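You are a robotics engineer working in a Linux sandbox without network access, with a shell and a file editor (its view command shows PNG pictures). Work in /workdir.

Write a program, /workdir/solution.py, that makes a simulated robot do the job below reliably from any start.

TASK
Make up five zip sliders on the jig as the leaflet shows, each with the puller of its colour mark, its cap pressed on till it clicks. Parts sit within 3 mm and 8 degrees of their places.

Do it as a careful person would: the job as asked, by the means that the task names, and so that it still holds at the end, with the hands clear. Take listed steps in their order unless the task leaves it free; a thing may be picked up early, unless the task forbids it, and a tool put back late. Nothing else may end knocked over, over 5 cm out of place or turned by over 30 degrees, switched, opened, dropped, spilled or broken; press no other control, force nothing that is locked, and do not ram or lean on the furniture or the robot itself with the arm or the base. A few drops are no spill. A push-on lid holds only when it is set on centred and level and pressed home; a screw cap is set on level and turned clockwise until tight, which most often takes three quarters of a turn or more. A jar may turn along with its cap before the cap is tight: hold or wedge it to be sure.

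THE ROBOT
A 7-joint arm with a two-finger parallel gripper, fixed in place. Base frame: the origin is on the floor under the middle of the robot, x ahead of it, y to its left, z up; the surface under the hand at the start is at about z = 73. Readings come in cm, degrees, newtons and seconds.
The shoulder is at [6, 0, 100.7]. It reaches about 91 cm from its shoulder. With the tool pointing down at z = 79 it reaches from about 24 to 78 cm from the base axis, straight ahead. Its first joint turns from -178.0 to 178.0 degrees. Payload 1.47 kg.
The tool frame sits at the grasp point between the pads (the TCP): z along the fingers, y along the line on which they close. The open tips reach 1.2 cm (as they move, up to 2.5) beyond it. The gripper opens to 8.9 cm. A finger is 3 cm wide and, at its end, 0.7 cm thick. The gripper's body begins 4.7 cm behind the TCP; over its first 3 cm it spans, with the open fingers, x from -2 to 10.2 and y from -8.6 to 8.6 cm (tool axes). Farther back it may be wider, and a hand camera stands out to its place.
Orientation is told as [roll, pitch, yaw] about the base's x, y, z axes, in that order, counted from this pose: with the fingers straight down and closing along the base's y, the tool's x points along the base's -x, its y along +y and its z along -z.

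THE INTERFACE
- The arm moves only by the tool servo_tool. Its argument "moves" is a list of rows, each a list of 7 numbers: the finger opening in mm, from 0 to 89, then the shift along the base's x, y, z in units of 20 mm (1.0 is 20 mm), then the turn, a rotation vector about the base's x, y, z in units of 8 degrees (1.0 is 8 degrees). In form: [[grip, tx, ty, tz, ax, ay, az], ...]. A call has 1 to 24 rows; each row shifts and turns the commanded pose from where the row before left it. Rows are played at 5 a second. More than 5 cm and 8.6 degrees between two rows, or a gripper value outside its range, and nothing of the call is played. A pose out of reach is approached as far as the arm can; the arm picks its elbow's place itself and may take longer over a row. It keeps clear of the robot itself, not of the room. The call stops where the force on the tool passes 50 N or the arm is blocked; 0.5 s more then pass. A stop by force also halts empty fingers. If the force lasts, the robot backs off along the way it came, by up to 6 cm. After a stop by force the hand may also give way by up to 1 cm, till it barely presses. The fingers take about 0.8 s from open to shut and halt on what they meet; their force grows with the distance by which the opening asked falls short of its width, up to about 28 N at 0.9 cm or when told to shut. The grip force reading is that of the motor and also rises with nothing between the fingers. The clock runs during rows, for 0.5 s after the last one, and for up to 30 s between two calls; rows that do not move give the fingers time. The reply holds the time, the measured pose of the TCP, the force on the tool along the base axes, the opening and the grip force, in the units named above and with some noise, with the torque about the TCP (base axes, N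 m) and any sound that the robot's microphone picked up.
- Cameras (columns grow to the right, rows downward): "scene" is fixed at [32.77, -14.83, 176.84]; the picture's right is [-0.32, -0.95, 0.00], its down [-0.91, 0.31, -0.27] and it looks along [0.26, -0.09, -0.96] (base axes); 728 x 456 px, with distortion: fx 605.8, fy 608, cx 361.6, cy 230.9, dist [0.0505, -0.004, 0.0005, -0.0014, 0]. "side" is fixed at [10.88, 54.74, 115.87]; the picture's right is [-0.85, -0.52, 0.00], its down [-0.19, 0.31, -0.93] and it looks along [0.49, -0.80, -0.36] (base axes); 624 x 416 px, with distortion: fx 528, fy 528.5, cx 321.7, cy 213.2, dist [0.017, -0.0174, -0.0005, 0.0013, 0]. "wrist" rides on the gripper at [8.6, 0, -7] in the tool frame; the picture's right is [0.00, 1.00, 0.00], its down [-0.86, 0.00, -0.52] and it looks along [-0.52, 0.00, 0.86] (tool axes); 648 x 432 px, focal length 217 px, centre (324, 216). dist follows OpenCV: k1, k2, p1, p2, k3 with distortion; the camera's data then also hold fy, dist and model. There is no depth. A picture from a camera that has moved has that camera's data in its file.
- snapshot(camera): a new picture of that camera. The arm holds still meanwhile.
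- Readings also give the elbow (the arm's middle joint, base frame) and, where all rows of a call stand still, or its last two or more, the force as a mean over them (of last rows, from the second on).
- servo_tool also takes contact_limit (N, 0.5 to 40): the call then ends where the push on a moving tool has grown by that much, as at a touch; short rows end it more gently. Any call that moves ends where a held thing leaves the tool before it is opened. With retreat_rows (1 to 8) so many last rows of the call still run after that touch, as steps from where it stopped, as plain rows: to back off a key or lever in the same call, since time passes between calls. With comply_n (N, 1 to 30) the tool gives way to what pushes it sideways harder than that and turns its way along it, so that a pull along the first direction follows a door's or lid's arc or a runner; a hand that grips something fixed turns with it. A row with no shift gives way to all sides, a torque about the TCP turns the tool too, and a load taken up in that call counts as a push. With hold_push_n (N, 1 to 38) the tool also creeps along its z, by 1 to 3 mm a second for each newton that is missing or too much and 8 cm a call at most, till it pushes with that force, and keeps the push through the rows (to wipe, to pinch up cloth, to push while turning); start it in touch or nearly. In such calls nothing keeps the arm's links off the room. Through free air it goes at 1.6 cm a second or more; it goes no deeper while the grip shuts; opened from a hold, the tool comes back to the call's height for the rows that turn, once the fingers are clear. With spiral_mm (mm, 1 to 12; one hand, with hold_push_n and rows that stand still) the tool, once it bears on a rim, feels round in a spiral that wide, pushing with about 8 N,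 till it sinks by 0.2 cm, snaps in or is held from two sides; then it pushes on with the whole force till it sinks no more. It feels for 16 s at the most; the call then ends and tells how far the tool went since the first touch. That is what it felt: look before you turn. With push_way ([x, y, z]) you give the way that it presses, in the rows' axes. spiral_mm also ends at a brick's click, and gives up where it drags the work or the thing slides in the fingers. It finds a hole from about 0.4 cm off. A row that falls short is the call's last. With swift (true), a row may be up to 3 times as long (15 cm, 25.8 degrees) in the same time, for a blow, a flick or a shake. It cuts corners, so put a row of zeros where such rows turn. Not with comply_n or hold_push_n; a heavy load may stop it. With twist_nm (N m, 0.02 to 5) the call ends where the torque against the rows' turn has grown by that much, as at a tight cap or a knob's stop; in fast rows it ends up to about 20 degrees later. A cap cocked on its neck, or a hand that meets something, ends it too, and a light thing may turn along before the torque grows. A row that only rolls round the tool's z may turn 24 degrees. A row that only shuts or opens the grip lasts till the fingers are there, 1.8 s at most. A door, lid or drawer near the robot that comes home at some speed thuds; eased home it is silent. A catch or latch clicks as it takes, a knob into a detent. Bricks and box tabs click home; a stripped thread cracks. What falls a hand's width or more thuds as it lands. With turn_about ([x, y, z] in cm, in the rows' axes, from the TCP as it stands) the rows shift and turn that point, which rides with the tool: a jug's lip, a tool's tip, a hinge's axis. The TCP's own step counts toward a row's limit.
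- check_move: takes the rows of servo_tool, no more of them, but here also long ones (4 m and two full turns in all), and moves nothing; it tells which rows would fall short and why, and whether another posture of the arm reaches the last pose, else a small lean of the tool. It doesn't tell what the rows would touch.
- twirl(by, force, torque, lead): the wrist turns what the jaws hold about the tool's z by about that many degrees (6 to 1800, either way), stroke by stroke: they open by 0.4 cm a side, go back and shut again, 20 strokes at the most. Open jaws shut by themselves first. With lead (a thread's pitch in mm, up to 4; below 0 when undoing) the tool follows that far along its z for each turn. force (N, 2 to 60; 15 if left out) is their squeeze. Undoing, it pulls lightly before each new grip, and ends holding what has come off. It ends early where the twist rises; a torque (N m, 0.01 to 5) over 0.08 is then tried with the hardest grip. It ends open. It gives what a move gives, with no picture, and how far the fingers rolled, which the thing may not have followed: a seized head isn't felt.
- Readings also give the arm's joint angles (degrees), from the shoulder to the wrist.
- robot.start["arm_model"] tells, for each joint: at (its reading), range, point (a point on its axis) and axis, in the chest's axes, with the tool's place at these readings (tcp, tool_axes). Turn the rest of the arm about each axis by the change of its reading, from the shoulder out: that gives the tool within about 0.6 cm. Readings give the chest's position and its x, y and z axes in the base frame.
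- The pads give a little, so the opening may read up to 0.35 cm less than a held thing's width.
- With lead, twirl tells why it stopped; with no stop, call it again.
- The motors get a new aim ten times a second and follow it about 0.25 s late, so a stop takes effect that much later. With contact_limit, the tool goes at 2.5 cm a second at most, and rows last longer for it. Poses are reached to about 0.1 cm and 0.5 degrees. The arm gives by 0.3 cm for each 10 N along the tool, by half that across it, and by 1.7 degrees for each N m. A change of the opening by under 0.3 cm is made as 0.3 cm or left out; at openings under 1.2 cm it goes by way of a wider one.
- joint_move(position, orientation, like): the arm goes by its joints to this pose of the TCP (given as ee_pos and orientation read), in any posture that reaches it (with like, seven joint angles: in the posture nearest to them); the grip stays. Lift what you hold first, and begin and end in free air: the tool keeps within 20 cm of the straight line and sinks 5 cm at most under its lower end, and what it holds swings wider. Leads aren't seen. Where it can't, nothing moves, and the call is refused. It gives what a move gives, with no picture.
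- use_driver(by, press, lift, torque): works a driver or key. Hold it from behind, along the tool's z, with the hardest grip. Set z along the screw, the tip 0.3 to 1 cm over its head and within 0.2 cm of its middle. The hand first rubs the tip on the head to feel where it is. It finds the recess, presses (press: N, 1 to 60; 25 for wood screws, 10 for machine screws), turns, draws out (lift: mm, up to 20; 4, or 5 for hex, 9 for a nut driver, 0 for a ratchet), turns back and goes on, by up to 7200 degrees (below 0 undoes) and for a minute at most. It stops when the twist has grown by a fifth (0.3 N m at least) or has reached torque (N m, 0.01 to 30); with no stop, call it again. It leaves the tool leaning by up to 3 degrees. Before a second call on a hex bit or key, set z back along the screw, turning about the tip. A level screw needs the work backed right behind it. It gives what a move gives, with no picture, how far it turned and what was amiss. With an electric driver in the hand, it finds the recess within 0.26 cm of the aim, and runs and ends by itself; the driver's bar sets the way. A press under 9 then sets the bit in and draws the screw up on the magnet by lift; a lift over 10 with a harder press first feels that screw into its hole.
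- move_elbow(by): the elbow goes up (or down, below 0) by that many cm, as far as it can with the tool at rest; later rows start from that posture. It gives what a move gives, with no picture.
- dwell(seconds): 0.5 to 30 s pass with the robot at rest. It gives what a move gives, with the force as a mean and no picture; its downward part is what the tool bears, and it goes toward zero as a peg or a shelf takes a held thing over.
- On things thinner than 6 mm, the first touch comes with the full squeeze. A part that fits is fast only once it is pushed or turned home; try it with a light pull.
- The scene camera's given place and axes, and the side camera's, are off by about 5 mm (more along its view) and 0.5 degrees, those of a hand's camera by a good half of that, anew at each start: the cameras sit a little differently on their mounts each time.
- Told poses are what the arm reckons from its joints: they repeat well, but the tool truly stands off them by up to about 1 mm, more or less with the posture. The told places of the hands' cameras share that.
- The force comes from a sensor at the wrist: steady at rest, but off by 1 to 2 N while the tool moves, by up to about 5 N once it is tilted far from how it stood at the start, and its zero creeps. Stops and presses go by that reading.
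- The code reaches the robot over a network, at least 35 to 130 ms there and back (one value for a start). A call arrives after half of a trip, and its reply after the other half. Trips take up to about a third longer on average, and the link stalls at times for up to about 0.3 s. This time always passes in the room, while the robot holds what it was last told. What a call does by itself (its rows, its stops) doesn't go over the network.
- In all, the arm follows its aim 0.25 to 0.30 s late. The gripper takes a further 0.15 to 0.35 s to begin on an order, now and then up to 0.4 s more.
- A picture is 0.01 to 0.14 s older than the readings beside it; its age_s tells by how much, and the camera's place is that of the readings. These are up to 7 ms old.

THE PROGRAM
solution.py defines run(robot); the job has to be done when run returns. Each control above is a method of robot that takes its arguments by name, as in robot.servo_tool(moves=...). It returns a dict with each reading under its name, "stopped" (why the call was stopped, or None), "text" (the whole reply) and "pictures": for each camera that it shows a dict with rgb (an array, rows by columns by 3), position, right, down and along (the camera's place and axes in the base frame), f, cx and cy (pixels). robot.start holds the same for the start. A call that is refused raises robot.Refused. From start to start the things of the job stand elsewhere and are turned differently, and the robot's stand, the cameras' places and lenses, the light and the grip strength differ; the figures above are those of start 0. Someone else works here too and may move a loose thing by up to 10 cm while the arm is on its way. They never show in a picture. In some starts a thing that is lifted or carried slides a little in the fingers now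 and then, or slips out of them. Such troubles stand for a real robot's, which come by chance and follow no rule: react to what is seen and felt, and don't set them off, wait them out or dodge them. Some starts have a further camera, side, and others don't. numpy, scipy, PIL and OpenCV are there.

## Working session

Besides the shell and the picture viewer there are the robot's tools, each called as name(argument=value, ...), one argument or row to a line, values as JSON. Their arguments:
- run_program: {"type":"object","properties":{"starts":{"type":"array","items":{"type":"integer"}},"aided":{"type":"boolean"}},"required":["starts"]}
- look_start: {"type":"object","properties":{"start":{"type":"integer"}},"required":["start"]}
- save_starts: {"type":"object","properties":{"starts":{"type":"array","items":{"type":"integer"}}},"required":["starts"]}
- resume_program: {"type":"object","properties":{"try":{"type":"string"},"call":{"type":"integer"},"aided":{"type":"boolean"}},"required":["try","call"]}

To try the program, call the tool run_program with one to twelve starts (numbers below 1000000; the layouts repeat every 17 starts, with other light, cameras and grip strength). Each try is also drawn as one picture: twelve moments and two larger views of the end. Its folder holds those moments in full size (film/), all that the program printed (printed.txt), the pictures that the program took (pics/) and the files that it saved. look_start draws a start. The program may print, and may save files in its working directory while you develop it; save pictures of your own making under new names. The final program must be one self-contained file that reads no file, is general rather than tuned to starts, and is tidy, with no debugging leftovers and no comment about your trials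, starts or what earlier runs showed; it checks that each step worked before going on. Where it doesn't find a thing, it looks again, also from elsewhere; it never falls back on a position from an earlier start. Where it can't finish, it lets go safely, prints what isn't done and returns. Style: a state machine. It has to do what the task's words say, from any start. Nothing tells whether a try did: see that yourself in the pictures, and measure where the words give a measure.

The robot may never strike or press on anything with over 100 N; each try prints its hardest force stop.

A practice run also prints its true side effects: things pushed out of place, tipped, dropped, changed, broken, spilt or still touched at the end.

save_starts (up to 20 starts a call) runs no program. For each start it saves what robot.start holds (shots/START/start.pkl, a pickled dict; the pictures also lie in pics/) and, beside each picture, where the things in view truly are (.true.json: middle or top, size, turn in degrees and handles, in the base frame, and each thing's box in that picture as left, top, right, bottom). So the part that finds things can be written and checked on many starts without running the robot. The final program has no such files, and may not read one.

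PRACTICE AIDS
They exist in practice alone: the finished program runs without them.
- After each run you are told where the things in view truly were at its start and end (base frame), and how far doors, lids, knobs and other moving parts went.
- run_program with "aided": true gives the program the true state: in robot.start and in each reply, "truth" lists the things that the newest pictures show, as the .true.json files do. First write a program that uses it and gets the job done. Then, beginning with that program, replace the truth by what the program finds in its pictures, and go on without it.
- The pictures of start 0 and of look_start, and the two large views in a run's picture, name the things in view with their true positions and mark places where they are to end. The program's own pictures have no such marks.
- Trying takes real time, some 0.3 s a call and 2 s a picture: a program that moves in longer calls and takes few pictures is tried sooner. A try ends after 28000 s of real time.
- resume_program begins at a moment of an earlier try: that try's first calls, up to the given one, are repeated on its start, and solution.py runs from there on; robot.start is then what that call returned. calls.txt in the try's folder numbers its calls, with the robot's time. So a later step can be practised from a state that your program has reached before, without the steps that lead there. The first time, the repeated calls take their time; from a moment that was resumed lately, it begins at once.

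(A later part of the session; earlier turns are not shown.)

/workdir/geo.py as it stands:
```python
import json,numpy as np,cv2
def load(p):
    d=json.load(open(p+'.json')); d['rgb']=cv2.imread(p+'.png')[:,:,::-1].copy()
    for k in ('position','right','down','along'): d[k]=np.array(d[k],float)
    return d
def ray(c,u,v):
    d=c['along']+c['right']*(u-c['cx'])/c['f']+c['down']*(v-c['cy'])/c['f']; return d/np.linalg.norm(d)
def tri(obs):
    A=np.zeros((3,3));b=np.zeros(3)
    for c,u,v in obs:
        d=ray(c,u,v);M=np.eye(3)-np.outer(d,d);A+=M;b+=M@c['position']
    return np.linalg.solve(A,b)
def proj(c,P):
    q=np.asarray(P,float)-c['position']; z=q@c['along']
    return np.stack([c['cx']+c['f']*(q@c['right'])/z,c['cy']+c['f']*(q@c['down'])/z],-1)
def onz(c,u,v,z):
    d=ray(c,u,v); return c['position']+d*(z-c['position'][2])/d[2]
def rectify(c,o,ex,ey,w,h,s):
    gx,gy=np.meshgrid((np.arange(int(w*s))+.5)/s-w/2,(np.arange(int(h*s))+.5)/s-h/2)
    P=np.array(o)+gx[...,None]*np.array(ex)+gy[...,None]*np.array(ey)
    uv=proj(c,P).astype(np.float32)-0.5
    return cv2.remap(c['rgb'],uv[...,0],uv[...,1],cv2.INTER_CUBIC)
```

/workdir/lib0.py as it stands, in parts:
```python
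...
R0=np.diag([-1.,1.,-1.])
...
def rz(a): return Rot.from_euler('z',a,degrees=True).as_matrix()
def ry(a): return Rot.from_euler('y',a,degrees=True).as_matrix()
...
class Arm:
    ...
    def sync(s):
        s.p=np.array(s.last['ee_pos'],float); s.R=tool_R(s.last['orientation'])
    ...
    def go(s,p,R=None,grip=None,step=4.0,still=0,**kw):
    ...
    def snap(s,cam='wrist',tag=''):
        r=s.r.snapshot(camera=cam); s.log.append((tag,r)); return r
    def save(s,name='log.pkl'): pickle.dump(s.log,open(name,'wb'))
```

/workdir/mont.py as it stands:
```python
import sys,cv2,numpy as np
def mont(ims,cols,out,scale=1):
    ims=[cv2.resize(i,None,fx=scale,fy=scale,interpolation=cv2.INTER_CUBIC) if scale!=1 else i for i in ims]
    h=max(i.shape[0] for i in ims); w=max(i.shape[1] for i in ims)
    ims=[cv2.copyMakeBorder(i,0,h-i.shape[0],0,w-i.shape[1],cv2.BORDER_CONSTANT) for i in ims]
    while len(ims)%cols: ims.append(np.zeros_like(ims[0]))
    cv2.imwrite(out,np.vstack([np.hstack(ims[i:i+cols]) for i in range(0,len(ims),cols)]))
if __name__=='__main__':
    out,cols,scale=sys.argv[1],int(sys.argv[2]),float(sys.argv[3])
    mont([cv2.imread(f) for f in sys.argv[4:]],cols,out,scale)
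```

run_program(
  starts=[0],
  aided=true,
)

```text
start 0: the program ran to its end; ended at 66 s after 51 calls; force stops 0; side effects: none; picture: runs/003_start0/film.png
truly, at the start (base frame, cm): zip slider middle [65.1, 3.3, 74.8], turned -85.0 degrees; red enamel puller middle [52.7, -48.9, 74.8], turned -87.0 degrees; zip slider middle [48.0, 15.5, 74.6], turned -29.0 degrees; yellow enamel puller middle [63.7, -43.5, 74.8], turned -91.0 degrees; zip slider middle [69.7, 14.7, 74.8], turned 62.0 degrees; green enamel puller middle [52.7, -54.9, 74.8], turned -88.0 degrees; zip slider middle [49.6, -27.2, 74.8], turned 101.0 degrees; blue enamel puller middle [52.7, -43.0, 74.8], turned -90.0 degrees; zip slider middle [57.7, 12.1, 74.8], turned 120.0 degrees; orange enamel puller middle [63.7, -50.4, 74.8], turned -88.0 degrees; slider cap middle [72.4, -8.2, 74.3], turned -156.0 degrees; slider cap middle [69.6, 0.1, 74.3], turned -112.0 degrees; slider cap middle [57.3, 0.0, 74.3], turned 38.0 degrees; slider cap middle [74.3, -22.0, 73.4], turned 64.0 degrees; slider cap middle [49.9, -6.9, 74.3], turned 97.0 degrees; slider jig middle [59.3, -22.5, 74.8], turned -90.0 degrees
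truly, at the end (base frame, cm): zip slider middle [65.1, 3.3, 74.8], turned -85.0 degrees; red enamel puller middle [52.7, -48.9, 74.8], turned -87.0 degrees; zip slider middle [48.0, 15.5, 74.6], turned -29.0 degrees; yellow enamel puller middle [63.7, -43.5, 74.8], turned -91.0 degrees; zip slider middle [69.7, 14.7, 74.8], turned 62.0 degrees; green enamel puller middle [52.7, -54.9, 74.8], turned -88.0 degrees; zip slider middle [49.6, -27.2, 74.8], turned 101.0 degrees; blue enamel puller middle [52.7, -43.0, 74.8], turned -90.0 degrees; zip slider middle [57.7, 12.1, 74.8], turned 120.0 degrees; orange enamel puller middle [63.7, -50.4, 74.8], turned -88.0 degrees; slider cap middle [72.4, -8.2, 74.3], turned -156.0 degrees; slider cap middle [69.6, 0.1, 74.3], turned -112.0 degrees; slider cap middle [57.3, 0.0, 74.3], turned 38.0 degrees; slider cap middle [74.3, -22.0, 73.4], turned 64.0 degrees; slider cap middle [49.9, -6.9, 74.3], turned 97.0 degrees; slider jig middle [59.3, -22.5, 74.8], turned -90.0 degrees
02] [0.0, -24.9, 0.1] [0.0, 0.0, 0.3] 8.87 None []
go [ 66.25 -22.5   77.79] -> 23.6 [66.23, -22.46, 77.75] [0.1, -24.9, 0.0] [0.0, 0.0, 0.0] 8.87 None []
go [ 66.25 -20.    77.79] -> 24.9 [66.2, -20.02, 77.79] [0.1, -24.9, 0.0] [0.2, 0.1, 0.0] 8.87 None []
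go [ 60 -22  92] -> 26.6 [59.94, -22.03, 92.03] [0.1, -25.0, 0.0] [-0.1, 0.0, 0.1] 8.87 None []
go [ 60 -22  92] -> 29.2 [59.96, -21.99, 92.01] [-0.3, -25.2, 80.3] [0.1, 0.0, -0.4] 8.87 None []
go [ 61.37 -16.41  77.79] -> 31.1 [61.34, -16.39, 77.81] [0.0, -25.1, 80.0] [0.1, -0.1, -0.2] 8.87 None []
go [ 62.37 -28.41  77.79] -> 33.0 [62.29, -28.43, 77.76] [0.0, -25.1, 79.9] [0.1, -0.1, -0.5] 8.87 None []
go [ 60 -22  92] -> 35.3 [60.01, -22.07, 91.84] [0.1, -25.1, 79.9] [0.3, 0.1, -0.2] 8.87 None []
go [ 50.6  -21.53  82.29] -> 37.5 [50.62, -21.47, 82.22] [0.0, -25.1, 80.0] [0.2, 0.1, -0.3] 8.87 None []
go [ 50.6  -21.53  77.29] -> 39.0 [50.61, -21.5, 77.28] [0.0, -25.1, 80.0] [0.1, 0.0, -0.2] 8.87 None []
go [ 53.67 -23.13  82.29] -> 40.7 [53.68, -23.08, 82.26] [0.3, -25.1, 44.8] [0.1, -0.1, 0.0] 8.87 None []
go [ 53.67 -23.13  77.29] -> 42.1 [53.67, -23.08, 77.2] [0.2, -25.2, 45.0] [0.2, 0.1, -0.1] 8.87 None []
go [ 55.25 -26.1   82.29] -> 43.9 [55.29, -26.04, 82.23] [0.3, -25.0, 11.0] [0.1, 0.1, -0.1] 8.87 None []
go [ 55.25 -26.1   77.29] -> 45.5 [55.26, -26.02, 77.3] [-0.1, -25.0, 11.0] [0.1, -0.1, 0.1] 8.87 None []
go [ 58 -12  92] -> 47.4 [57.94, -11.92, 91.96] [-0.2, -25.0, 10.9] [-0.1, 0.1, 0.0] 8.87 None []
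go [55.61 -6.2  81.79] -> 48.6 [55.6, -6.18, 81.75] [0.1, -25.0, 7.1] [-0.1, -0.1, 0.1] 8.87 None []
go [55.61 -6.2  76.79] -> 50.1 [55.67, -6.11, 76.78] [0.2, -25.0, 7.1] [0.0, -0.1, 0.2] 8.87 None []
go [53.6  -2.49 81.79] -> 52.0 [53.57, -2.47, 81.81] [-0.1, -25.2, 50.0] [0.1, 0.0, -0.1] 8.87 None []
go [53.6  -2.49 76.79] -> 53.4 [53.6, -2.42, 76.71] [0.1, -25.2, 49.8] [0.1, -0.3, -0.1] 8.87 None []
go [49.2  -1.19 81.79] -> 55.4 [49.21, -1.14, 81.68] [0.1, -24.9, 96.9] [0.1, 0.1, -0.4] 8.87 None []
go [49.2  -1.19 76.79] -> 56.8 [49.22, -1.04, 76.72] [-0.1, -25.0, 97.0] [0.1, -0.1, -0.2] 8.87 None []
go [ 58 -12  95] -> 60.1 [58.03, -11.95, 94.88] [0.1, 0.2, -0.2] [-0.1, -0.2, 0.0] 8.87 None []
go [ 58 -43  92] -> 62.4 [58.24, -42.82, 91.89] [-0.1, -25.0, 0.5] [0.6, 0.4, 0.2] 8.87 None []
go [ 58.75 -43.    77.79] -> 64.2 [58.77, -42.9, 77.64] [-0.1, -25.0, 0.0] [-0.1, 0.1, 0.3] 8.87 None []
go [ 58 -43  95] -> 65.9 [58.03, -42.97, 94.72] [0.0, 0.2, 0.0] [-0.2, 0.1, -0.6] 8.87 None []
```

```bash
cd /workdir; python3 -c "
import cv2,glob
from mont import mont
from geo import *
F=sorted(glob.glob('runs/003_start0/pics/*wrist.png'))[1:]
print(F)
u=np.array([.5,0,.866]);o=np.array([76.85,-22.7,73.7])
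ims=[]
for f,(s,y) in zip(F[:5],((20,0),(20,-13.5),(8,-13.5),(8,0),(8,13.5))):
    ims.append(rectify(load(f[:-4]),o+u*s+[0,y,0],[0,-1,0],-u,14,12,50)[:,:,::-1])
mont(ims,2,'v/a.png')
mont([cv2.imread(f)[::-1,::-1][100:,100:550] for f in F[6:]],3,'v/b.png',1.3)
"
```

```text
['runs/003_start0/pics/005_wrist.png', 'runs/003_start0/pics/007_wrist.png', 'runs/003_start0/pics/010_wrist.png', 'runs/003_start0/pics/012_wrist.png', 'runs/003_start0/pics/014_wrist.png', 'runs/003_start0/pics/017_wrist.png', 'runs/003_start0/pics/022_wrist.png', 'runs/003_start0/pics/024_wrist.png', 'runs/003_start0/pics/029_wrist.png', 'runs/003_start0/pics/031_wrist.png', 'runs/003_start0/pics/036_wrist.png', 'runs/003_start0/pics/040_wrist.png', 'runs/003_start0/pics/043_wrist.png', 'runs/003_start0/pics/048_wrist.png', 'runs/003_start0/pics/052_wrist.png', 'runs/003_start0/pics/055_wrist.png', 'runs/003_start0/pics/060_wrist.png']
```

View /workdir/v/a.png

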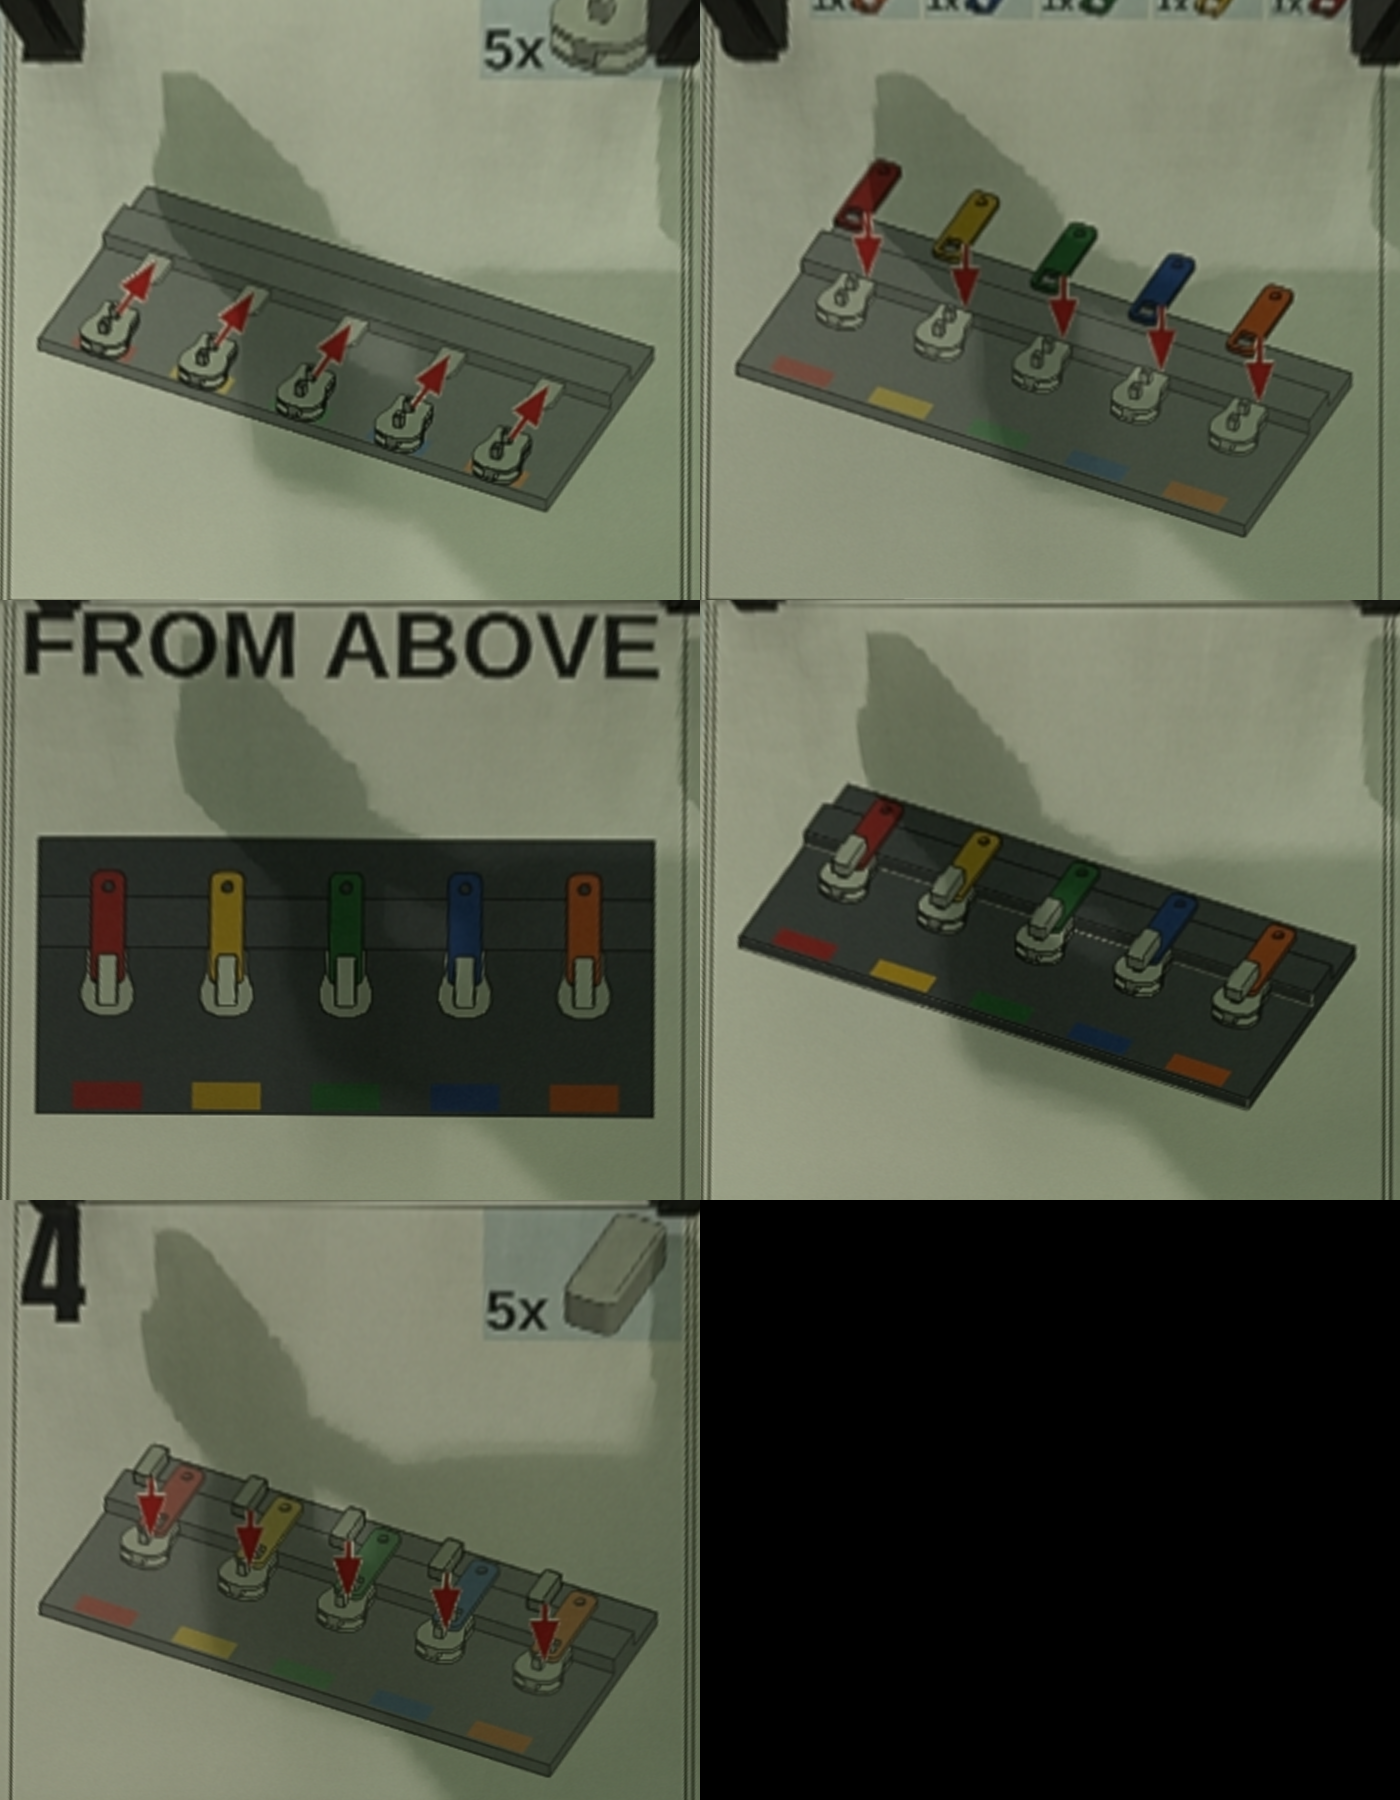

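View /workdir/v/b.png

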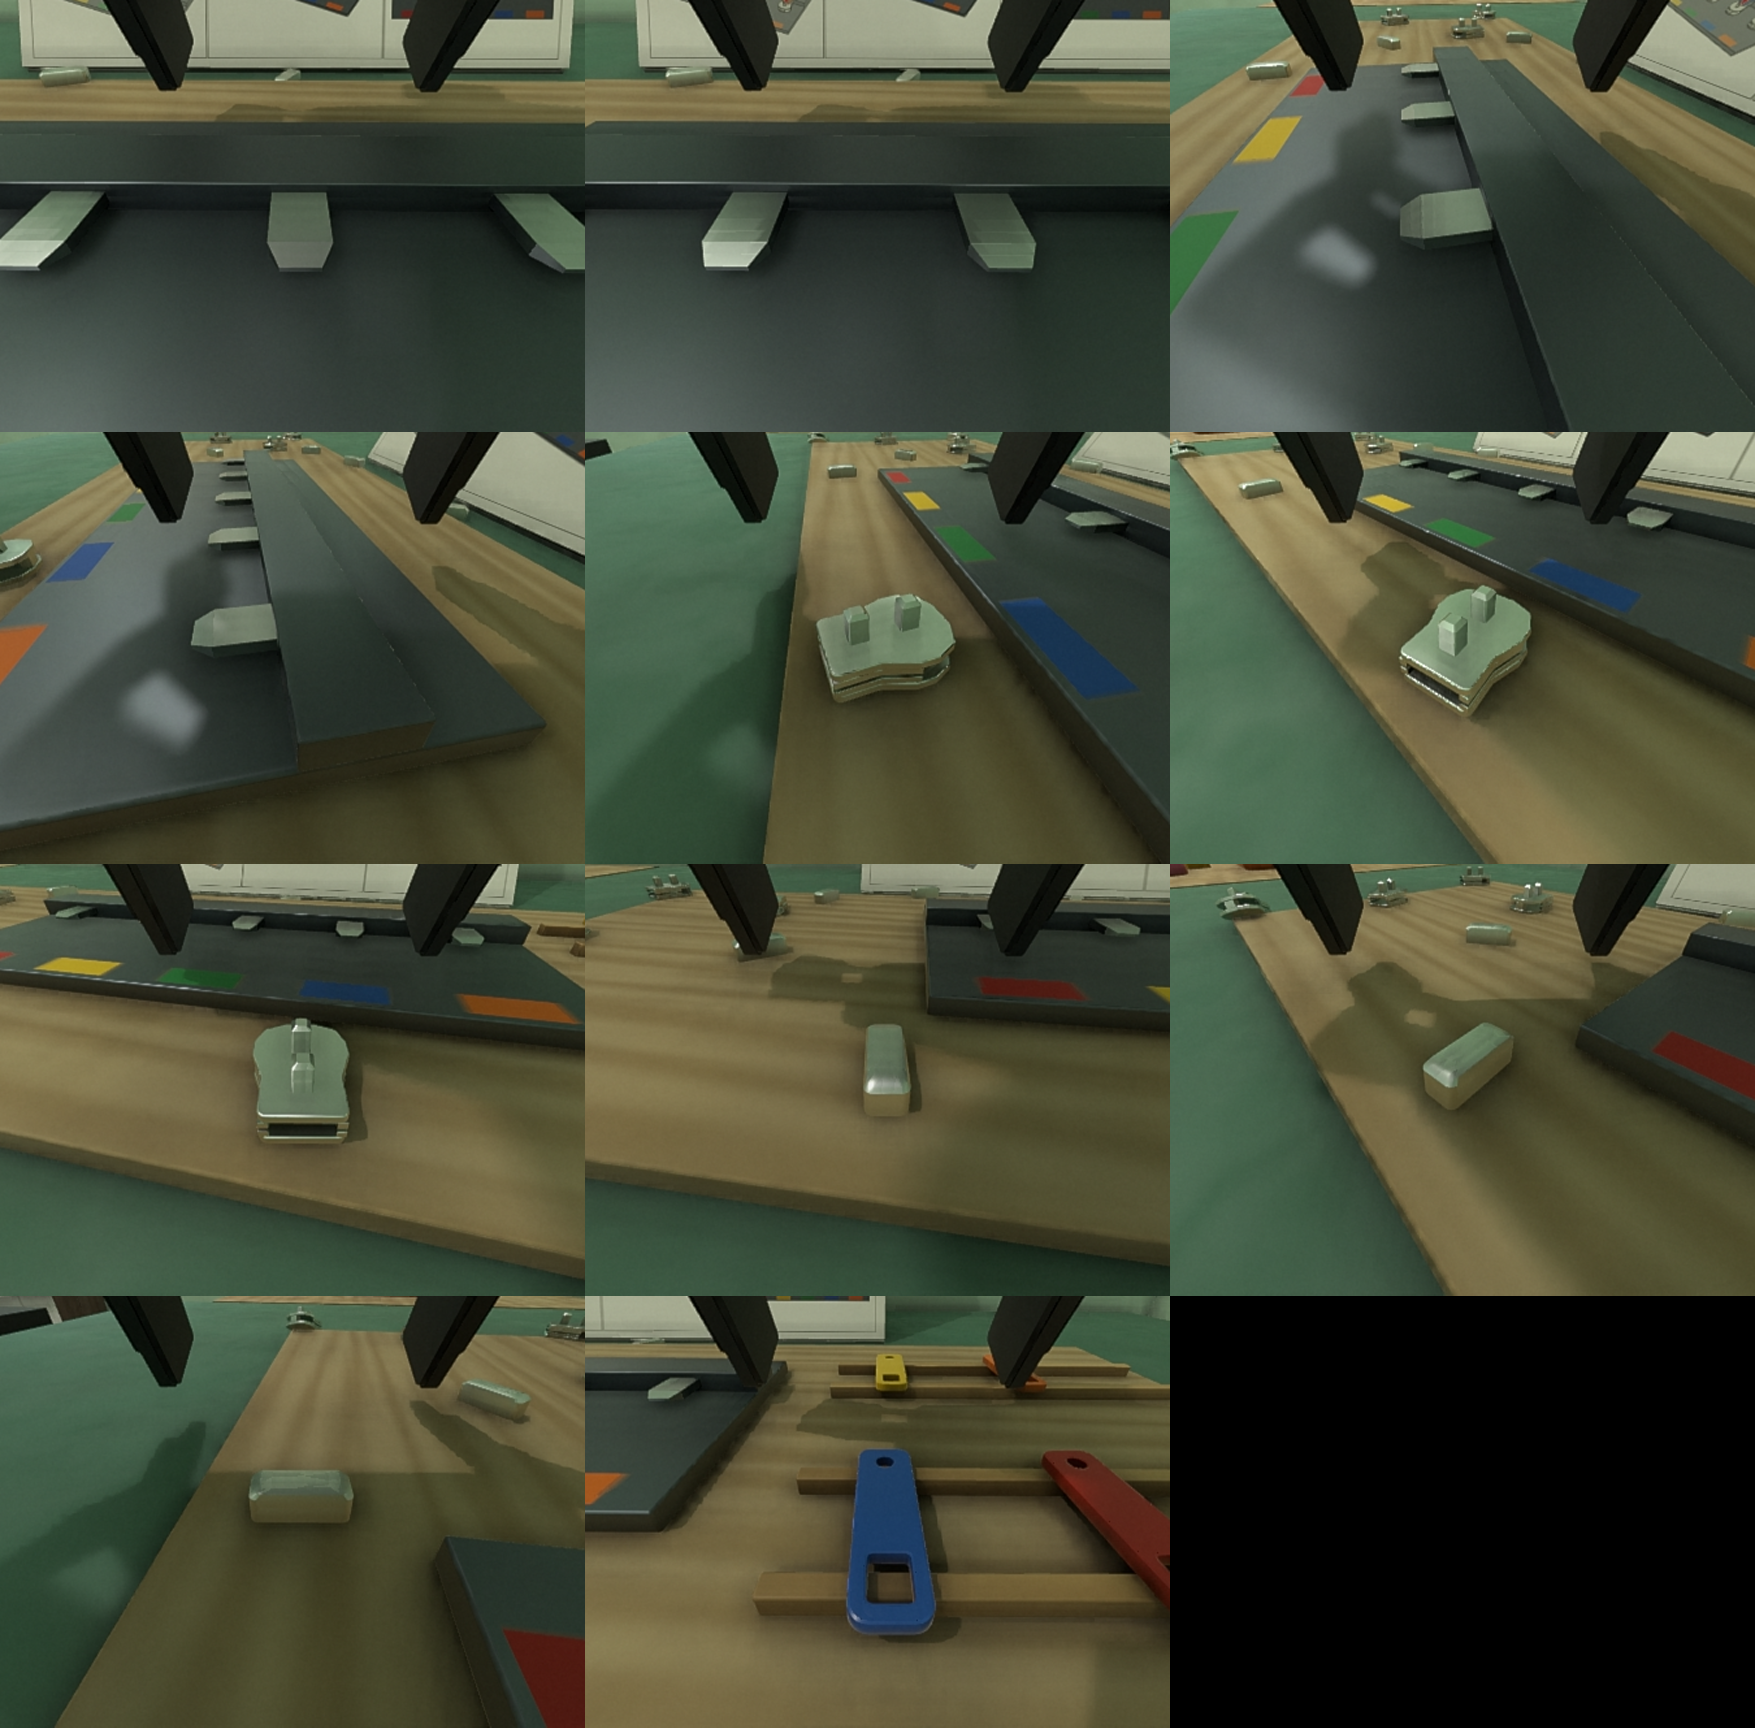

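```bash
cd /workdir; python3 -c "
import pickle
for s in range(17):
    d=pickle.load(open(f'shots/{s}/start.pkl','rb'))
    print(s,d['ee_pos'],d['joint angles'],d['opening'])
from geo import *
from mont import mont
p='runs/002_start0/pics/'
ims=[rectify(load(p+'%03d_wrist'%i),[59.3,-22.5,z],[0,-1,0],[-1,0,0],32,15,50)[:,:,::-1] for i,z in ((21,74.7),(25,74.7))]
mont(ims,1,'v/a.png')
"
```

```text
0 [28.42, -23.63, 100.23] [-46.5, -29.6, 0.0, 138.7, 0.0, 71.0, 133.5] 8.87
1 [42.33, 5.18, 107.24] [82.7, -44.0, -50.8, 118.8, -32.6, 92.1, -140.2] 8.87
2 [42.44, -16.26, 107.89] [-41.6, -16.1, 15.0, 114.6, 4.1, 81.0, 152.2] 8.88
3 [43.23, -21.05, 100.78] [-47.7, -9.8, 17.0, 120.3, 3.1, 69.1, 148.0] 8.88
4 [44.51, -29.47, 105.06] [-36.6, 1.1, -0.8, 101.9, 0.0, 77.0, 142.6] 8.88
5 [33.33, -40.92, 99.51] [-55.3, 3.3, -1.0, 108.3, 0.0, 68.4, 123.7] 8.88
6 [25.0, -31.51, 102.65] [-59.6, -21.5, 0.5, 128.4, 0.2, 73.0, 120.8] 8.89
7 [43.94, -30.35, 104.0] [-37.1, 1.2, -1.6, 103.5, 0.0, 75.2, 141.3] 8.89
8 [44.26, -13.65, 99.94] [-105.5, -47.7, 64.7, 122.3, 42.1, 84.7, 124.6] 8.88
9 [31.95, -34.69, 102.03] [-51.8, -8.6, -1.3, 117.4, -0.1, 71.2, 126.9] 8.87
10 [42.46, -20.04, 103.0] [-42.0, -12.3, 12.0, 119.3, 2.7, 72.8, 148.9] 8.88
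11 [44.35, -29.71, 101.03] [-35.6, 1.5, -2.2, 108.0, 0.0, 70.4, 142.3] 8.88
12 [29.7, -25.83, 101.14] [-48.0, -24.6, 0.4, 133.4, 0.1, 71.3, 132.2] 8.89
13 [46.06, -4.75, 106.79] [-93.5, -45.5, 59.3, 112.8, 37.9, 93.7, 139.0] 8.88
14 [49.19, -20.72, 99.52] [-23.8, 0.8, -1.9, 111.3, 0.0, 67.9, 154.3] 8.88
15 [44.1, 14.07, 101.58] [94.6, -33.8, -60.2, 121.6, -29.5, 78.4, -134.3] 8.88
16 [40.25, -28.73, 100.15] [-40.8, -5.5, 0.8, 117.3, 0.1, 68.2, 139.9] 8.88
```

View /workdir/v/a.png

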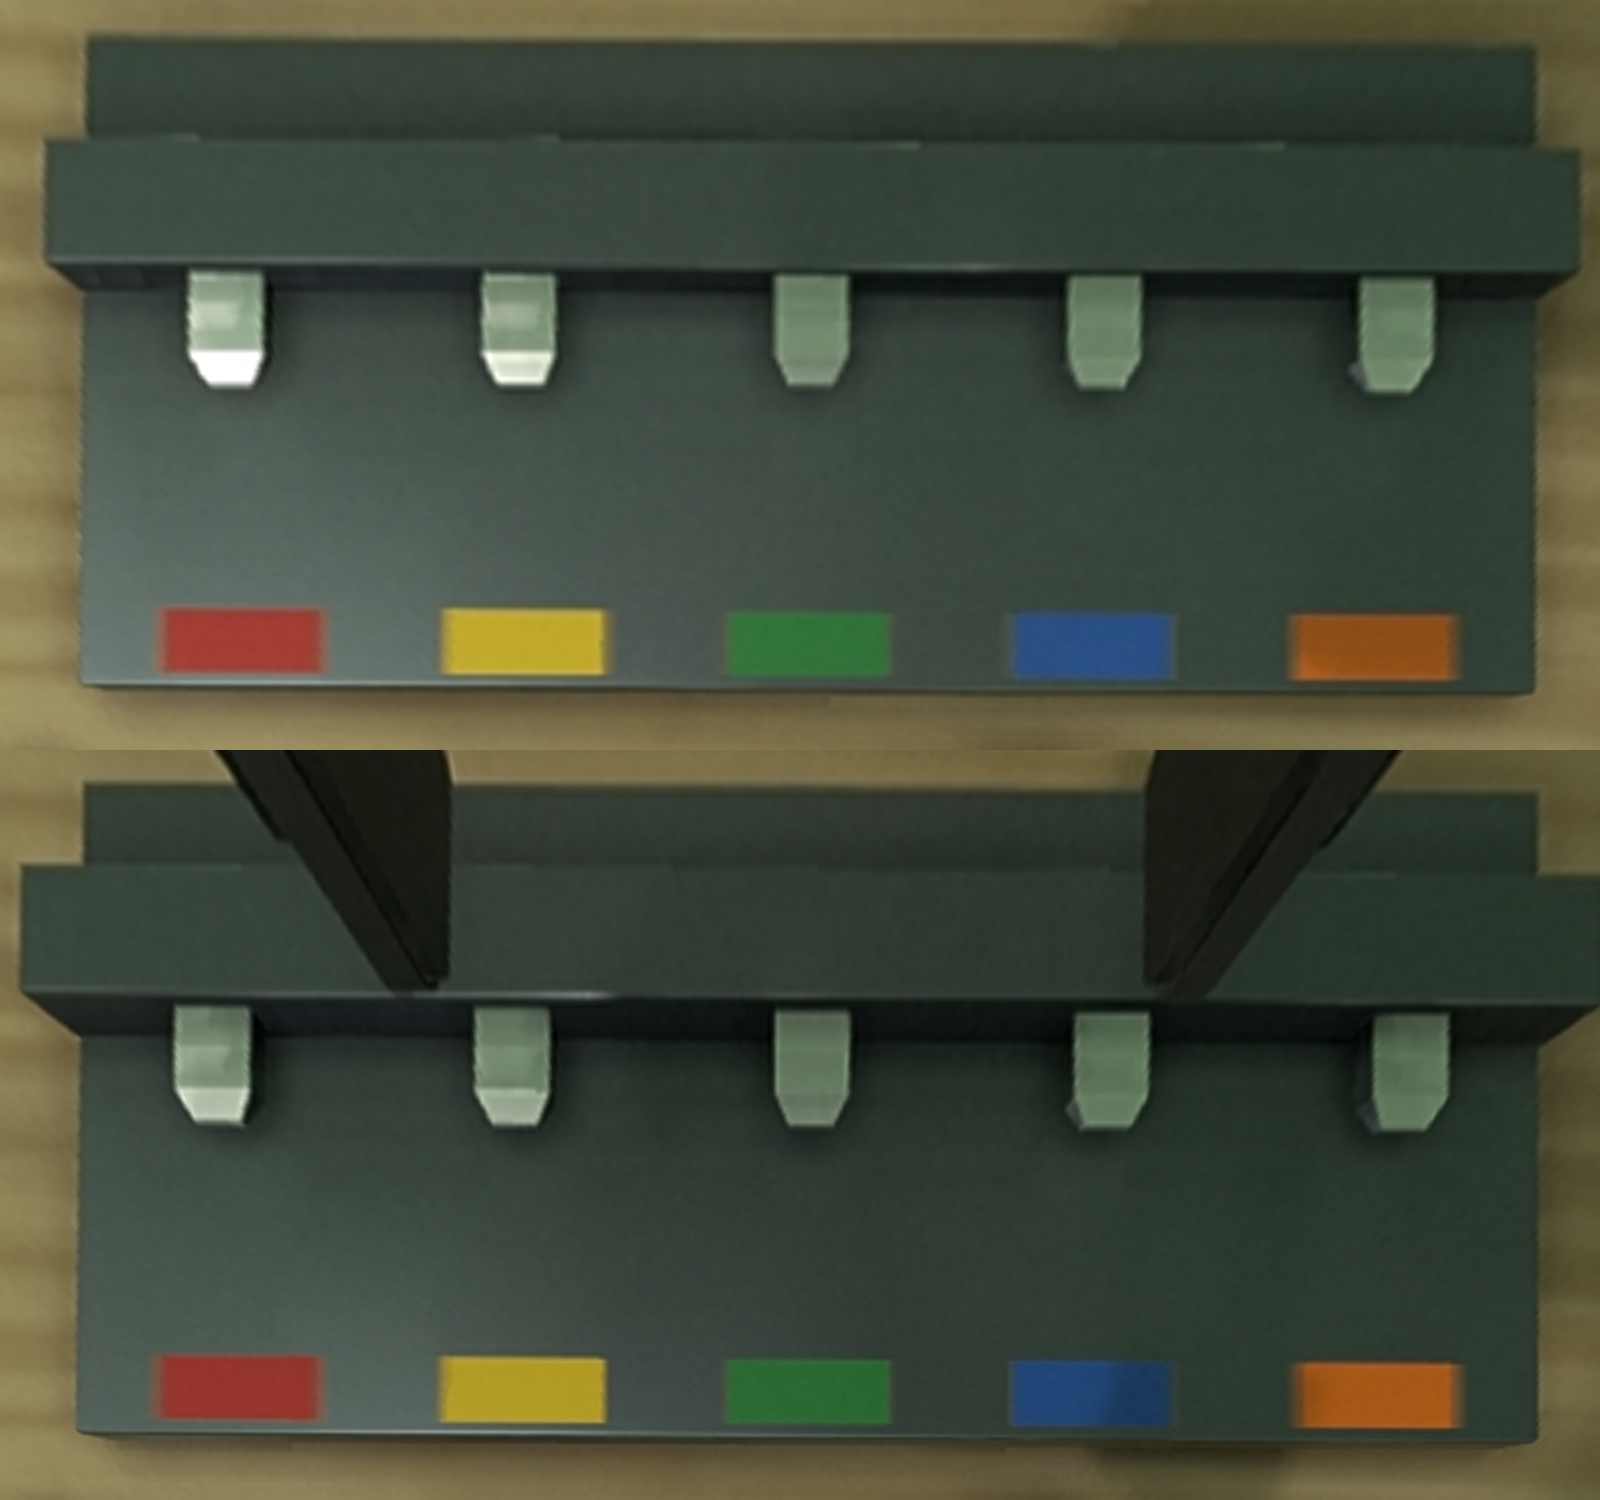

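```bash
cd /workdir; cat >> lib0.py <<'E'
CAM=np.array([8.6,0,-7.])
def home(a,p):
    az=math.degrees(math.atan2(p[1],p[0]-6))
    a.last=a.r.joint_move(position=[float(v) for v in p],orientation=[0,0,180],like=[az,0,0,105,0,70,az]); a.sync(); print(a.last['text'])
    a.go(p,rz(180)@R0)
E
cat > e1.py <<'E'
import time
def run(robot):
    a=Arm(robot)
    home(a,[45,-10,100])
    H=rz(180)@R0
    for yaw,pit,p in ((180,0,[56,-22.5,86]),(180,0,[53,-22.5,80]),(180,0,[53,-14,80]),(180,0,[53,-31,80]),(180,0,[60,-22.5,80]),(140,0,[56,-22.5,82]),(90,0,[56,-22.5,82]),(30,0,[56,-22.5,82]),(130,0,[56,-22.5,82]),(220,0,[56,-22.5,82]),(270,0,[56,-22.5,82]),(180,0,[56,-22.5,82]),(180,25,[58,-22.5,80]),(180,-20,[52,-22.5,81])):
        a.go(p,rz(yaw)@ry(pit)@R0,still=3); a.snap(tag='cal'); print(a.last['joint angles'])
    a.go([56,-22.5,82],H)
    a.go([60,-2,82],H)
    a.go([62,-4,82],H)
    for g in (0,5,10,16,25,40,89):
        a.go([62,-4,77.5],H,grip=g,still=6); a.snap(tag='fing%d'%g)
        if g<89:
            a.go([62,-4,75],H,step=0.1,contact_limit=3)
            r=robot.dwell(seconds=.5); print(r['ee_pos'],r['contact_force'],r['opening'],r['grip_force'])
    a.go([62,-4,95],H)
    a.go([40,20,104],H)
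    for yaw in (122,212):
        for g in (89,30,10):
            a.go([24,33,100],rz(yaw)@R0,grip=g,still=6); a.snap('side','side')
    a.go([40,10,100],H)
    a.save()
E
cat lib0.py e1.py > solution.py
```

```text
(no output)
```

run_program(
  starts=[0],
)

```text
start 0: the program ran to its end; ended at 130 s after 80 calls; force stops 0; side effects: none; picture: runs/004_start0/film.png
truly, at the start (base frame, cm): zip slider middle [65.1, 3.3, 74.8], turned -85.0 degrees; red enamel puller middle [52.7, -48.9, 74.8], turned -87.0 degrees; zip slider middle [48.0, 15.5, 74.6], turned -29.0 degrees; yellow enamel puller middle [63.7, -43.5, 74.8], turned -91.0 degrees; zip slider middle [69.7, 14.7, 74.8], turned 62.0 degrees; green enamel puller middle [52.7, -54.9, 74.8], turned -88.0 degrees; zip slider middle [49.6, -27.2, 74.8], turned 101.0 degrees; blue enamel puller middle [52.7, -43.0, 74.8], turned -90.0 degrees; zip slider middle [57.7, 12.1, 74.8], turned 120.0 degrees; orange enamel puller middle [63.7, -50.4, 74.8], turned -88.0 degrees; slider cap middle [72.4, -8.2, 74.3], turned -156.0 degrees; slider cap middle [69.6, 0.1, 74.3], turned -112.0 degrees; slider cap middle [57.3, 0.0, 74.3], turned 38.0 degrees; slider cap middle [74.3, -22.0, 73.4], turned 64.0 degrees; slider cap middle [49.9, -6.9, 74.3], turned 97.0 degrees; slider jig middle [59.3, -22.5, 74.8], turned -90.0 degrees
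truly, at the end (base frame, cm): zip slider middle [65.1, 3.3, 74.8], turned -85.0 degrees; red enamel puller middle [52.7, -48.9, 74.8], turned -87.0 degrees; zip slider middle [48.0, 15.5, 74.6], turned -29.0 degrees; yellow enamel puller middle [63.7, -43.5, 74.8], turned -91.0 degrees; zip slider middle [69.7, 14.7, 74.8], turned 62.0 degrees; green enamel puller middle [52.7, -54.9, 74.8], turned -88.0 degrees; zip slider middle [49.6, -27.2, 74.8], turned 101.0 degrees; blue enamel puller middle [52.7, -43.0, 74.8], turned -90.0 degrees; zip slider middle [57.7, 12.1, 74.8], turned 120.0 degrees; orange enamel puller middle [63.7, -50.4, 74.8], turned -88.0 degrees; slider cap middle [72.4, -8.2, 74.3], turned -156.0 degrees; slider cap middle [69.6, 0.1, 74.3], turned -112.0 degrees; slider cap middle [57.3, 0.0, 74.3], turned 37.0 degrees; slider cap middle [74.3, -22.0, 73.4], turned 64.0 degrees; slider cap middle [49.9, -6.9, 74.3], turned 97.0 degrees
0 [61.85, -3.95, 81.97] [-0.2, -0.1, -179.7] [0.2, 0.1, -0.1] 8.87 None []
go [62.  -4.  77.5] -> 48.2 [61.88, -3.98, 77.54] [-0.1, -0.2, -179.8] [0.0, 0.0, 0.0] 0.0 None []
go [62 -4 75] -> 52.8 [61.95, -4.0, 76.3] [-0.1, -0.2, -179.8] [-0.4, -0.1, 2.2] 0.0 None []
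[61.95, -4.0, 76.3] [0.1, -0.2, 2.5] 0.0 22.0
go [62.  -4.  77.5] -> 56.0 [61.9, -4.01, 78.72] [-0.1, -0.1, -179.8] [0.1, -0.1, 0.0] 0.47 None []
go [62 -4 75] -> 62.5 [61.95, -4.02, 76.38] [-0.1, -0.1, -179.8] [-0.2, 0.6, 1.7] 0.44 None []
[61.95, -4.0, 76.38] [0.0, 1.0, 2.7] 0.44 0.2
go [62.  -4.  77.5] -> 65.6 [61.89, -4.01, 78.7] [-0.1, 0.0, -179.8] [-0.2, -0.1, 0.0] 1.04 None []
go [62 -4 75] -> 72.5 [61.94, -4.01, 76.38] [-0.1, 0.0, -179.8] [-0.8, 0.1, 2.4] 1.04 None []
[61.94, -4.01, 76.38] [-0.4, 0.0, 2.7] 1.04 0.1
go [62.  -4.  77.5] -> 75.6 [61.9, -3.98, 78.76] [-0.1, 0.0, -179.8] [0.0, 0.0, 0.3] 1.63 None []
go [62 -4 75] -> 82.0 [61.91, -4.01, 76.39] [0.0, 0.0, -179.8] [-0.9, -0.1, 2.6] 1.63 None []
[61.91, -4.01, 76.39] [-0.6, 0.0, 3.0] 1.63 0.1
go [62.  -4.  77.5] -> 85.1 [61.9, -3.97, 78.77] [0.0, 0.0, -179.8] [-0.2, 0.0, 0.3] 2.53 None []
go [62 -4 75] -> 91.5 [61.95, -4.0, 76.38] [0.0, 0.0, -179.8] [-0.7, 0.0, 2.5] 2.53 None []
[61.95, -3.99, 76.38] [-0.3, -0.1, 2.7] 2.53 0.1
go [62.  -4.  77.5] -> 94.6 [61.85, -4.0, 78.73] [0.0, 0.0, -179.8] [-0.2, 0.0, 0.2] 4.05 None []
go [62 -4 75] -> 101.0 [61.89, -4.01, 76.32] [0.0, 0.0, -179.8] [-0.2, -0.1, 0.1] 4.05 None []
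[61.89, -4.01, 76.33] [-0.2, -0.1, 0.3] 4.05 0.0
go [62.  -4.  77.5] -> 104.1 [61.9, -4.01, 78.78] [0.0, 0.1, -179.8] [-0.2, 0.1, 0.1] 8.83 None []
go [62 -4 95] -> 105.8 [61.86, -4.0, 96.28] [0.0, 0.1, -179.8] [-0.1, -0.1, 0.0] 8.83 None []
go [ 40  20 104] -> 108.2 [39.9, 20.0, 105.27] [0.1, 0.2, -179.8] [-0.3, 0.1, 0.2] 8.83 None []
go [ 24  33 100] -> 111.7 [23.96, 32.98, 101.27] [-0.1, -0.2, 122.2] [0.0, -0.2, 0.3] 8.83 None []
go [ 24  33 100] -> 114.7 [23.96, 32.99, 101.28] [-0.1, -0.2, 122.2] [0.0, -0.2, 0.3] 3.04 None []
go [ 24  33 100] -> 117.2 [23.96, 32.99, 101.28] [-0.1, -0.2, 122.2] [0.0, -0.2, 0.2] 1.04 None []
go [ 24  33 100] -> 121.5 [23.93, 33.01, 101.31] [0.0, -0.1, -148.1] [-0.2, -0.1, 0.1] 8.87 None []
go [ 24  33 100] -> 124.7 [23.93, 33.01, 101.31] [0.0, -0.1, -148.1] [-0.1, -0.2, 0.1] 3.0 None []
go [ 24  33 100] -> 127.4 [23.93, 33.01, 101.31] [0.0, -0.1, -148.1] [-0.2, -0.1, 0.1] 0.97 None []
go [ 40  10 100] -> 129.7 [40.0, 9.87, 101.25] [-0.2, -0.2, -179.9] [0.2, -0.2, 0.2] 0.97 None []
```

```bash
cd /workdir; cat runs/004_start0/printed.txt | grep -v -E "^(chest|elbow|t:|moment|orient)" | head -90
```

```text
ee_pos: [45.06, -9.98, 99.99]
contact_force: [-0.2, 0.0, 0.0]
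opening: 8.87
grip_force: 0.1
joint angles: [-11.8, -13.9, -2.2, 126.1, -0.8, 67.8, -13.6]
go [ 45 -10 100] -> 4.5 [44.91, -10.06, 99.97] [-0.3, 0.2, 179.8] [0.0, 0.1, 0.0] 8.87 None []
go [ 56.  -22.5  86. ] -> 7.0 [55.89, -22.48, 85.99] [-0.3, 0.2, 179.9] [0.0, 0.2, 0.0] 8.87 None []
[-17.7, 21.5, -7.4, 107.4, 3.9, 51.3, -26.9]
go [ 53.  -22.5  80. ] -> 8.7 [52.93, -22.48, 80.05] [-0.3, 0.2, 179.9] [0.1, 0.1, -0.1] 8.87 None []
[-18.8, 23.0, -7.2, 116.4, 4.9, 40.8, -29.0]
go [ 53 -14  80] -> 10.8 [52.92, -14.02, 80.06] [-0.3, 0.2, 179.9] [-0.1, -0.1, 0.0] 8.87 None []
[-11.5, 18.2, -5.3, 123.8, 3.3, 38.1, -19.0]
go [ 53 -31  80] -> 13.1 [52.89, -31.01, 80.06] [-0.3, 0.2, -179.9] [0.2, 0.0, 0.1] 8.87 None []
[-27.5, 29.7, -6.8, 105.6, 5.2, 44.9, -37.2]
go [ 60.  -22.5  80. ] -> 15.1 [59.91, -22.5, 80.04] [-0.2, 0.0, -179.9] [0.1, -0.1, 0.0] 8.87 None []
[-18.5, 33.3, -4.9, 99.6, 3.9, 47.3, -25.3]
go [ 56.  -22.5  82. ] -> 17.6 [55.87, -22.54, 82.03] [-0.3, 0.1, 140.2] [0.0, 0.2, -0.1] 8.87 None []
[-12.5, 25.6, -13.1, 109.2, 8.2, 46.0, 9.9]
go [ 56.  -22.5  82. ] -> 20.3 [55.89, -22.51, 81.98] [-0.4, 0.0, 90.2] [0.0, 0.1, -0.1] 8.87 None []
[-4.5, 26.7, -21.8, 109.2, 13.6, 46.2, 56.3]
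go [ 56.  -22.5  82. ] -> 23.2 [55.88, -22.51, 82.02] [-0.1, -0.1, 30.2] [0.1, 0.0, 0.1] 8.87 None []
[5.1, 29.1, -32.6, 108.6, 20.7, 48.0, 111.6]
go [ 56.  -22.5  82. ] -> 27.1 [55.88, -22.53, 81.97] [0.0, 0.0, 129.9] [0.2, 0.1, -0.2] 8.87 None []
[-10.8, 25.9, -14.8, 109.0, 8.9, 46.2, 19.7]
go [ 56.  -22.5  82. ] -> 30.9 [55.86, -22.53, 82.03] [-0.1, -0.1, -140.0] [0.1, -0.1, 0.0] 8.87 None []
[-25.0, 25.1, 0.7, 109.0, -0.5, 46.0, -64.1]
go [ 56.  -22.5  82. ] -> 33.6 [55.89, -22.5, 82.0] [0.0, -0.2, -90.2] [0.1, -0.2, -0.1] 8.87 None []
[-32.6, 25.3, 9.2, 109.2, -5.7, 45.9, -110.2]
go [ 56.  -22.5  82. ] -> 37.3 [55.88, -22.51, 81.99] [-0.2, 0.0, -179.8] [0.2, 0.0, 0.1] 8.87 None []
[-18.9, 25.2, -5.9, 109.0, 3.7, 46.0, -27.1]
go [ 58.  -22.5  80. ] -> 39.4 [57.9, -22.53, 80.03] [-0.3, 25.0, 179.9] [0.0, -0.1, 0.0] 8.87 None []
[-35.8, 23.6, 13.1, 125.3, 30.5, 10.4, -53.9]
go [ 52.  -22.5  81. ] -> 42.0 [51.85, -22.5, 81.03] [-0.1, -19.9, -179.9] [0.1, 0.0, -0.3] 8.87 None []
[-14.7, 33.0, -9.8, 97.1, -2.7, 68.7, -22.6]
go [ 56.  -22.5  82. ] -> 43.3 [55.91, -22.54, 82.01] [0.0, -0.2, -179.8] [0.1, -0.1, 0.0] 8.87 None []
go [60 -2 82] -> 45.1 [59.88, -2.03, 81.98] [0.0, -0.1, -179.9] [-0.1, -0.3, -0.1] 8.87 None []
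go [62 -4 82] -> 46.0 [61.85, -3.95, 81.97] [-0.2, -0.1, -179.7] [0.2, 0.1, -0.1] 8.87 None []
go [62.  -4.  77.5] -> 48.2 [61.88, -3.98, 77.54] [-0.1, -0.2, -179.8] [0.0, 0.0, 0.0] 0.0 None []
go [62 -4 75] -> 52.8 [61.95, -4.0, 76.3] [-0.1, -0.2, -179.8] [-0.4, -0.1, 2.2] 0.0 None []
[61.95, -4.0, 76.3] [0.1, -0.2, 2.5] 0.0 22.0
go [62.  -4.  77.5] -> 56.0 [61.9, -4.01, 78.72] [-0.1, -0.1, -179.8] [0.1, -0.1, 0.0] 0.47 None []
go [62 -4 75] -> 62.5 [61.95, -4.02, 76.38] [-0.1, -0.1, -179.8] [-0.2, 0.6, 1.7] 0.44 None []
[61.95, -4.0, 76.38] [0.0, 1.0, 2.7] 0.44 0.2
go [62.  -4.  77.5] -> 65.6 [61.89, -4.01, 78.7] [-0.1, 0.0, -179.8] [-0.2, -0.1, 0.0] 1.04 None []
go [62 -4 75] -> 72.5 [61.94, -4.01, 76.38] [-0.1, 0.0, -179.8] [-0.8, 0.1, 2.4] 1.04 None []
[61.94, -4.01, 76.38] [-0.4, 0.0, 2.7] 1.04 0.1
go [62.  -4.  77.5] -> 75.6 [61.9, -3.98, 78.76] [-0.1, 0.0, -179.8] [0.0, 0.0, 0.3] 1.63 None []
go [62 -4 75] -> 82.0 [61.91, -4.01, 76.39] [0.0, 0.0, -179.8] [-0.9, -0.1, 2.6] 1.63 None []
[61.91, -4.01, 76.39] [-0.6, 0.0, 3.0] 1.63 0.1
go [62.  -4.  77.5] -> 85.1 [61.9, -3.97, 78.77] [0.0, 0.0, -179.8] [-0.2, 0.0, 0.3] 2.53 None []
go [62 -4 75] -> 91.5 [61.95, -4.0, 76.38] [0.0, 0.0, -179.8] [-0.7, 0.0, 2.5] 2.53 None []
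[61.95, -3.99, 76.38] [-0.3, -0.1, 2.7] 2.53 0.1
go [62.  -4.  77.5] -> 94.6 [61.85, -4.0, 78.73] [0.0, 0.0, -179.8] [-0.2, 0.0, 0.2] 4.05 None []
go [62 -4 75] -> 101.0 [61.89, -4.01, 76.32] [0.0, 0.0, -179.8] [-0.2, -0.1, 0.1] 4.05 None []
[61.89, -4.01, 76.33] [-0.2, -0.1, 0.3] 4.05 0.0
go [62.  -4.  77.5] -> 104.1 [61.9, -4.01, 78.78] [0.0, 0.1, -179.8] [-0.2, 0.1, 0.1] 8.83 None []
go [62 -4 95] -> 105.8 [61.86, -4.0, 96.28] [0.0, 0.1, -179.8] [-0.1, -0.1, 0.0] 8.83 None []
go [ 40  20 104] -> 108.2 [39.9, 20.0, 105.27] [0.1, 0.2, -179.8] [-0.3, 0.1, 0.2] 8.83 None []
go [ 24  33 100] -> 111.7 [23.96, 32.98, 101.27] [-0.1, -0.2, 122.2] [0.0, -0.2, 0.3] 8.83 None []
go [ 24  33 100] -> 114.7 [23.96, 32.99, 101.28] [-0.1, -0.2, 122.2] [0.0, -0.2, 0.3] 3.04 None []
go [ 24  33 100] -> 117.2 [23.96, 32.99, 101.28] [-0.1, -0.2, 122.2] [0.0, -0.2, 0.2] 1.04 None []
go [ 24  33 100] -> 121.5 [23.93, 33.01, 101.31] [0.0, -0.1, -148.1] [-0.2, -0.1, 0.1] 8.87 None []
go [ 24  33 100] -> 124.7 [23.93, 33.01, 101.31] [0.0, -0.1, -148.1] [-0.1, -0.2, 0.1] 3.0 None []
go [ 24  33 100] -> 127.4 [23.93, 33.01, 101.31] [0.0, -0.1, -148.1] [-0.2, -0.1, 0.1] 0.97 None []
go [ 40  10 100] -> 129.7 [40.0, 9.87, 101.25] [-0.2, -0.2, -179.9] [0.2, -0.2, 0.2] 0.97 None []
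```

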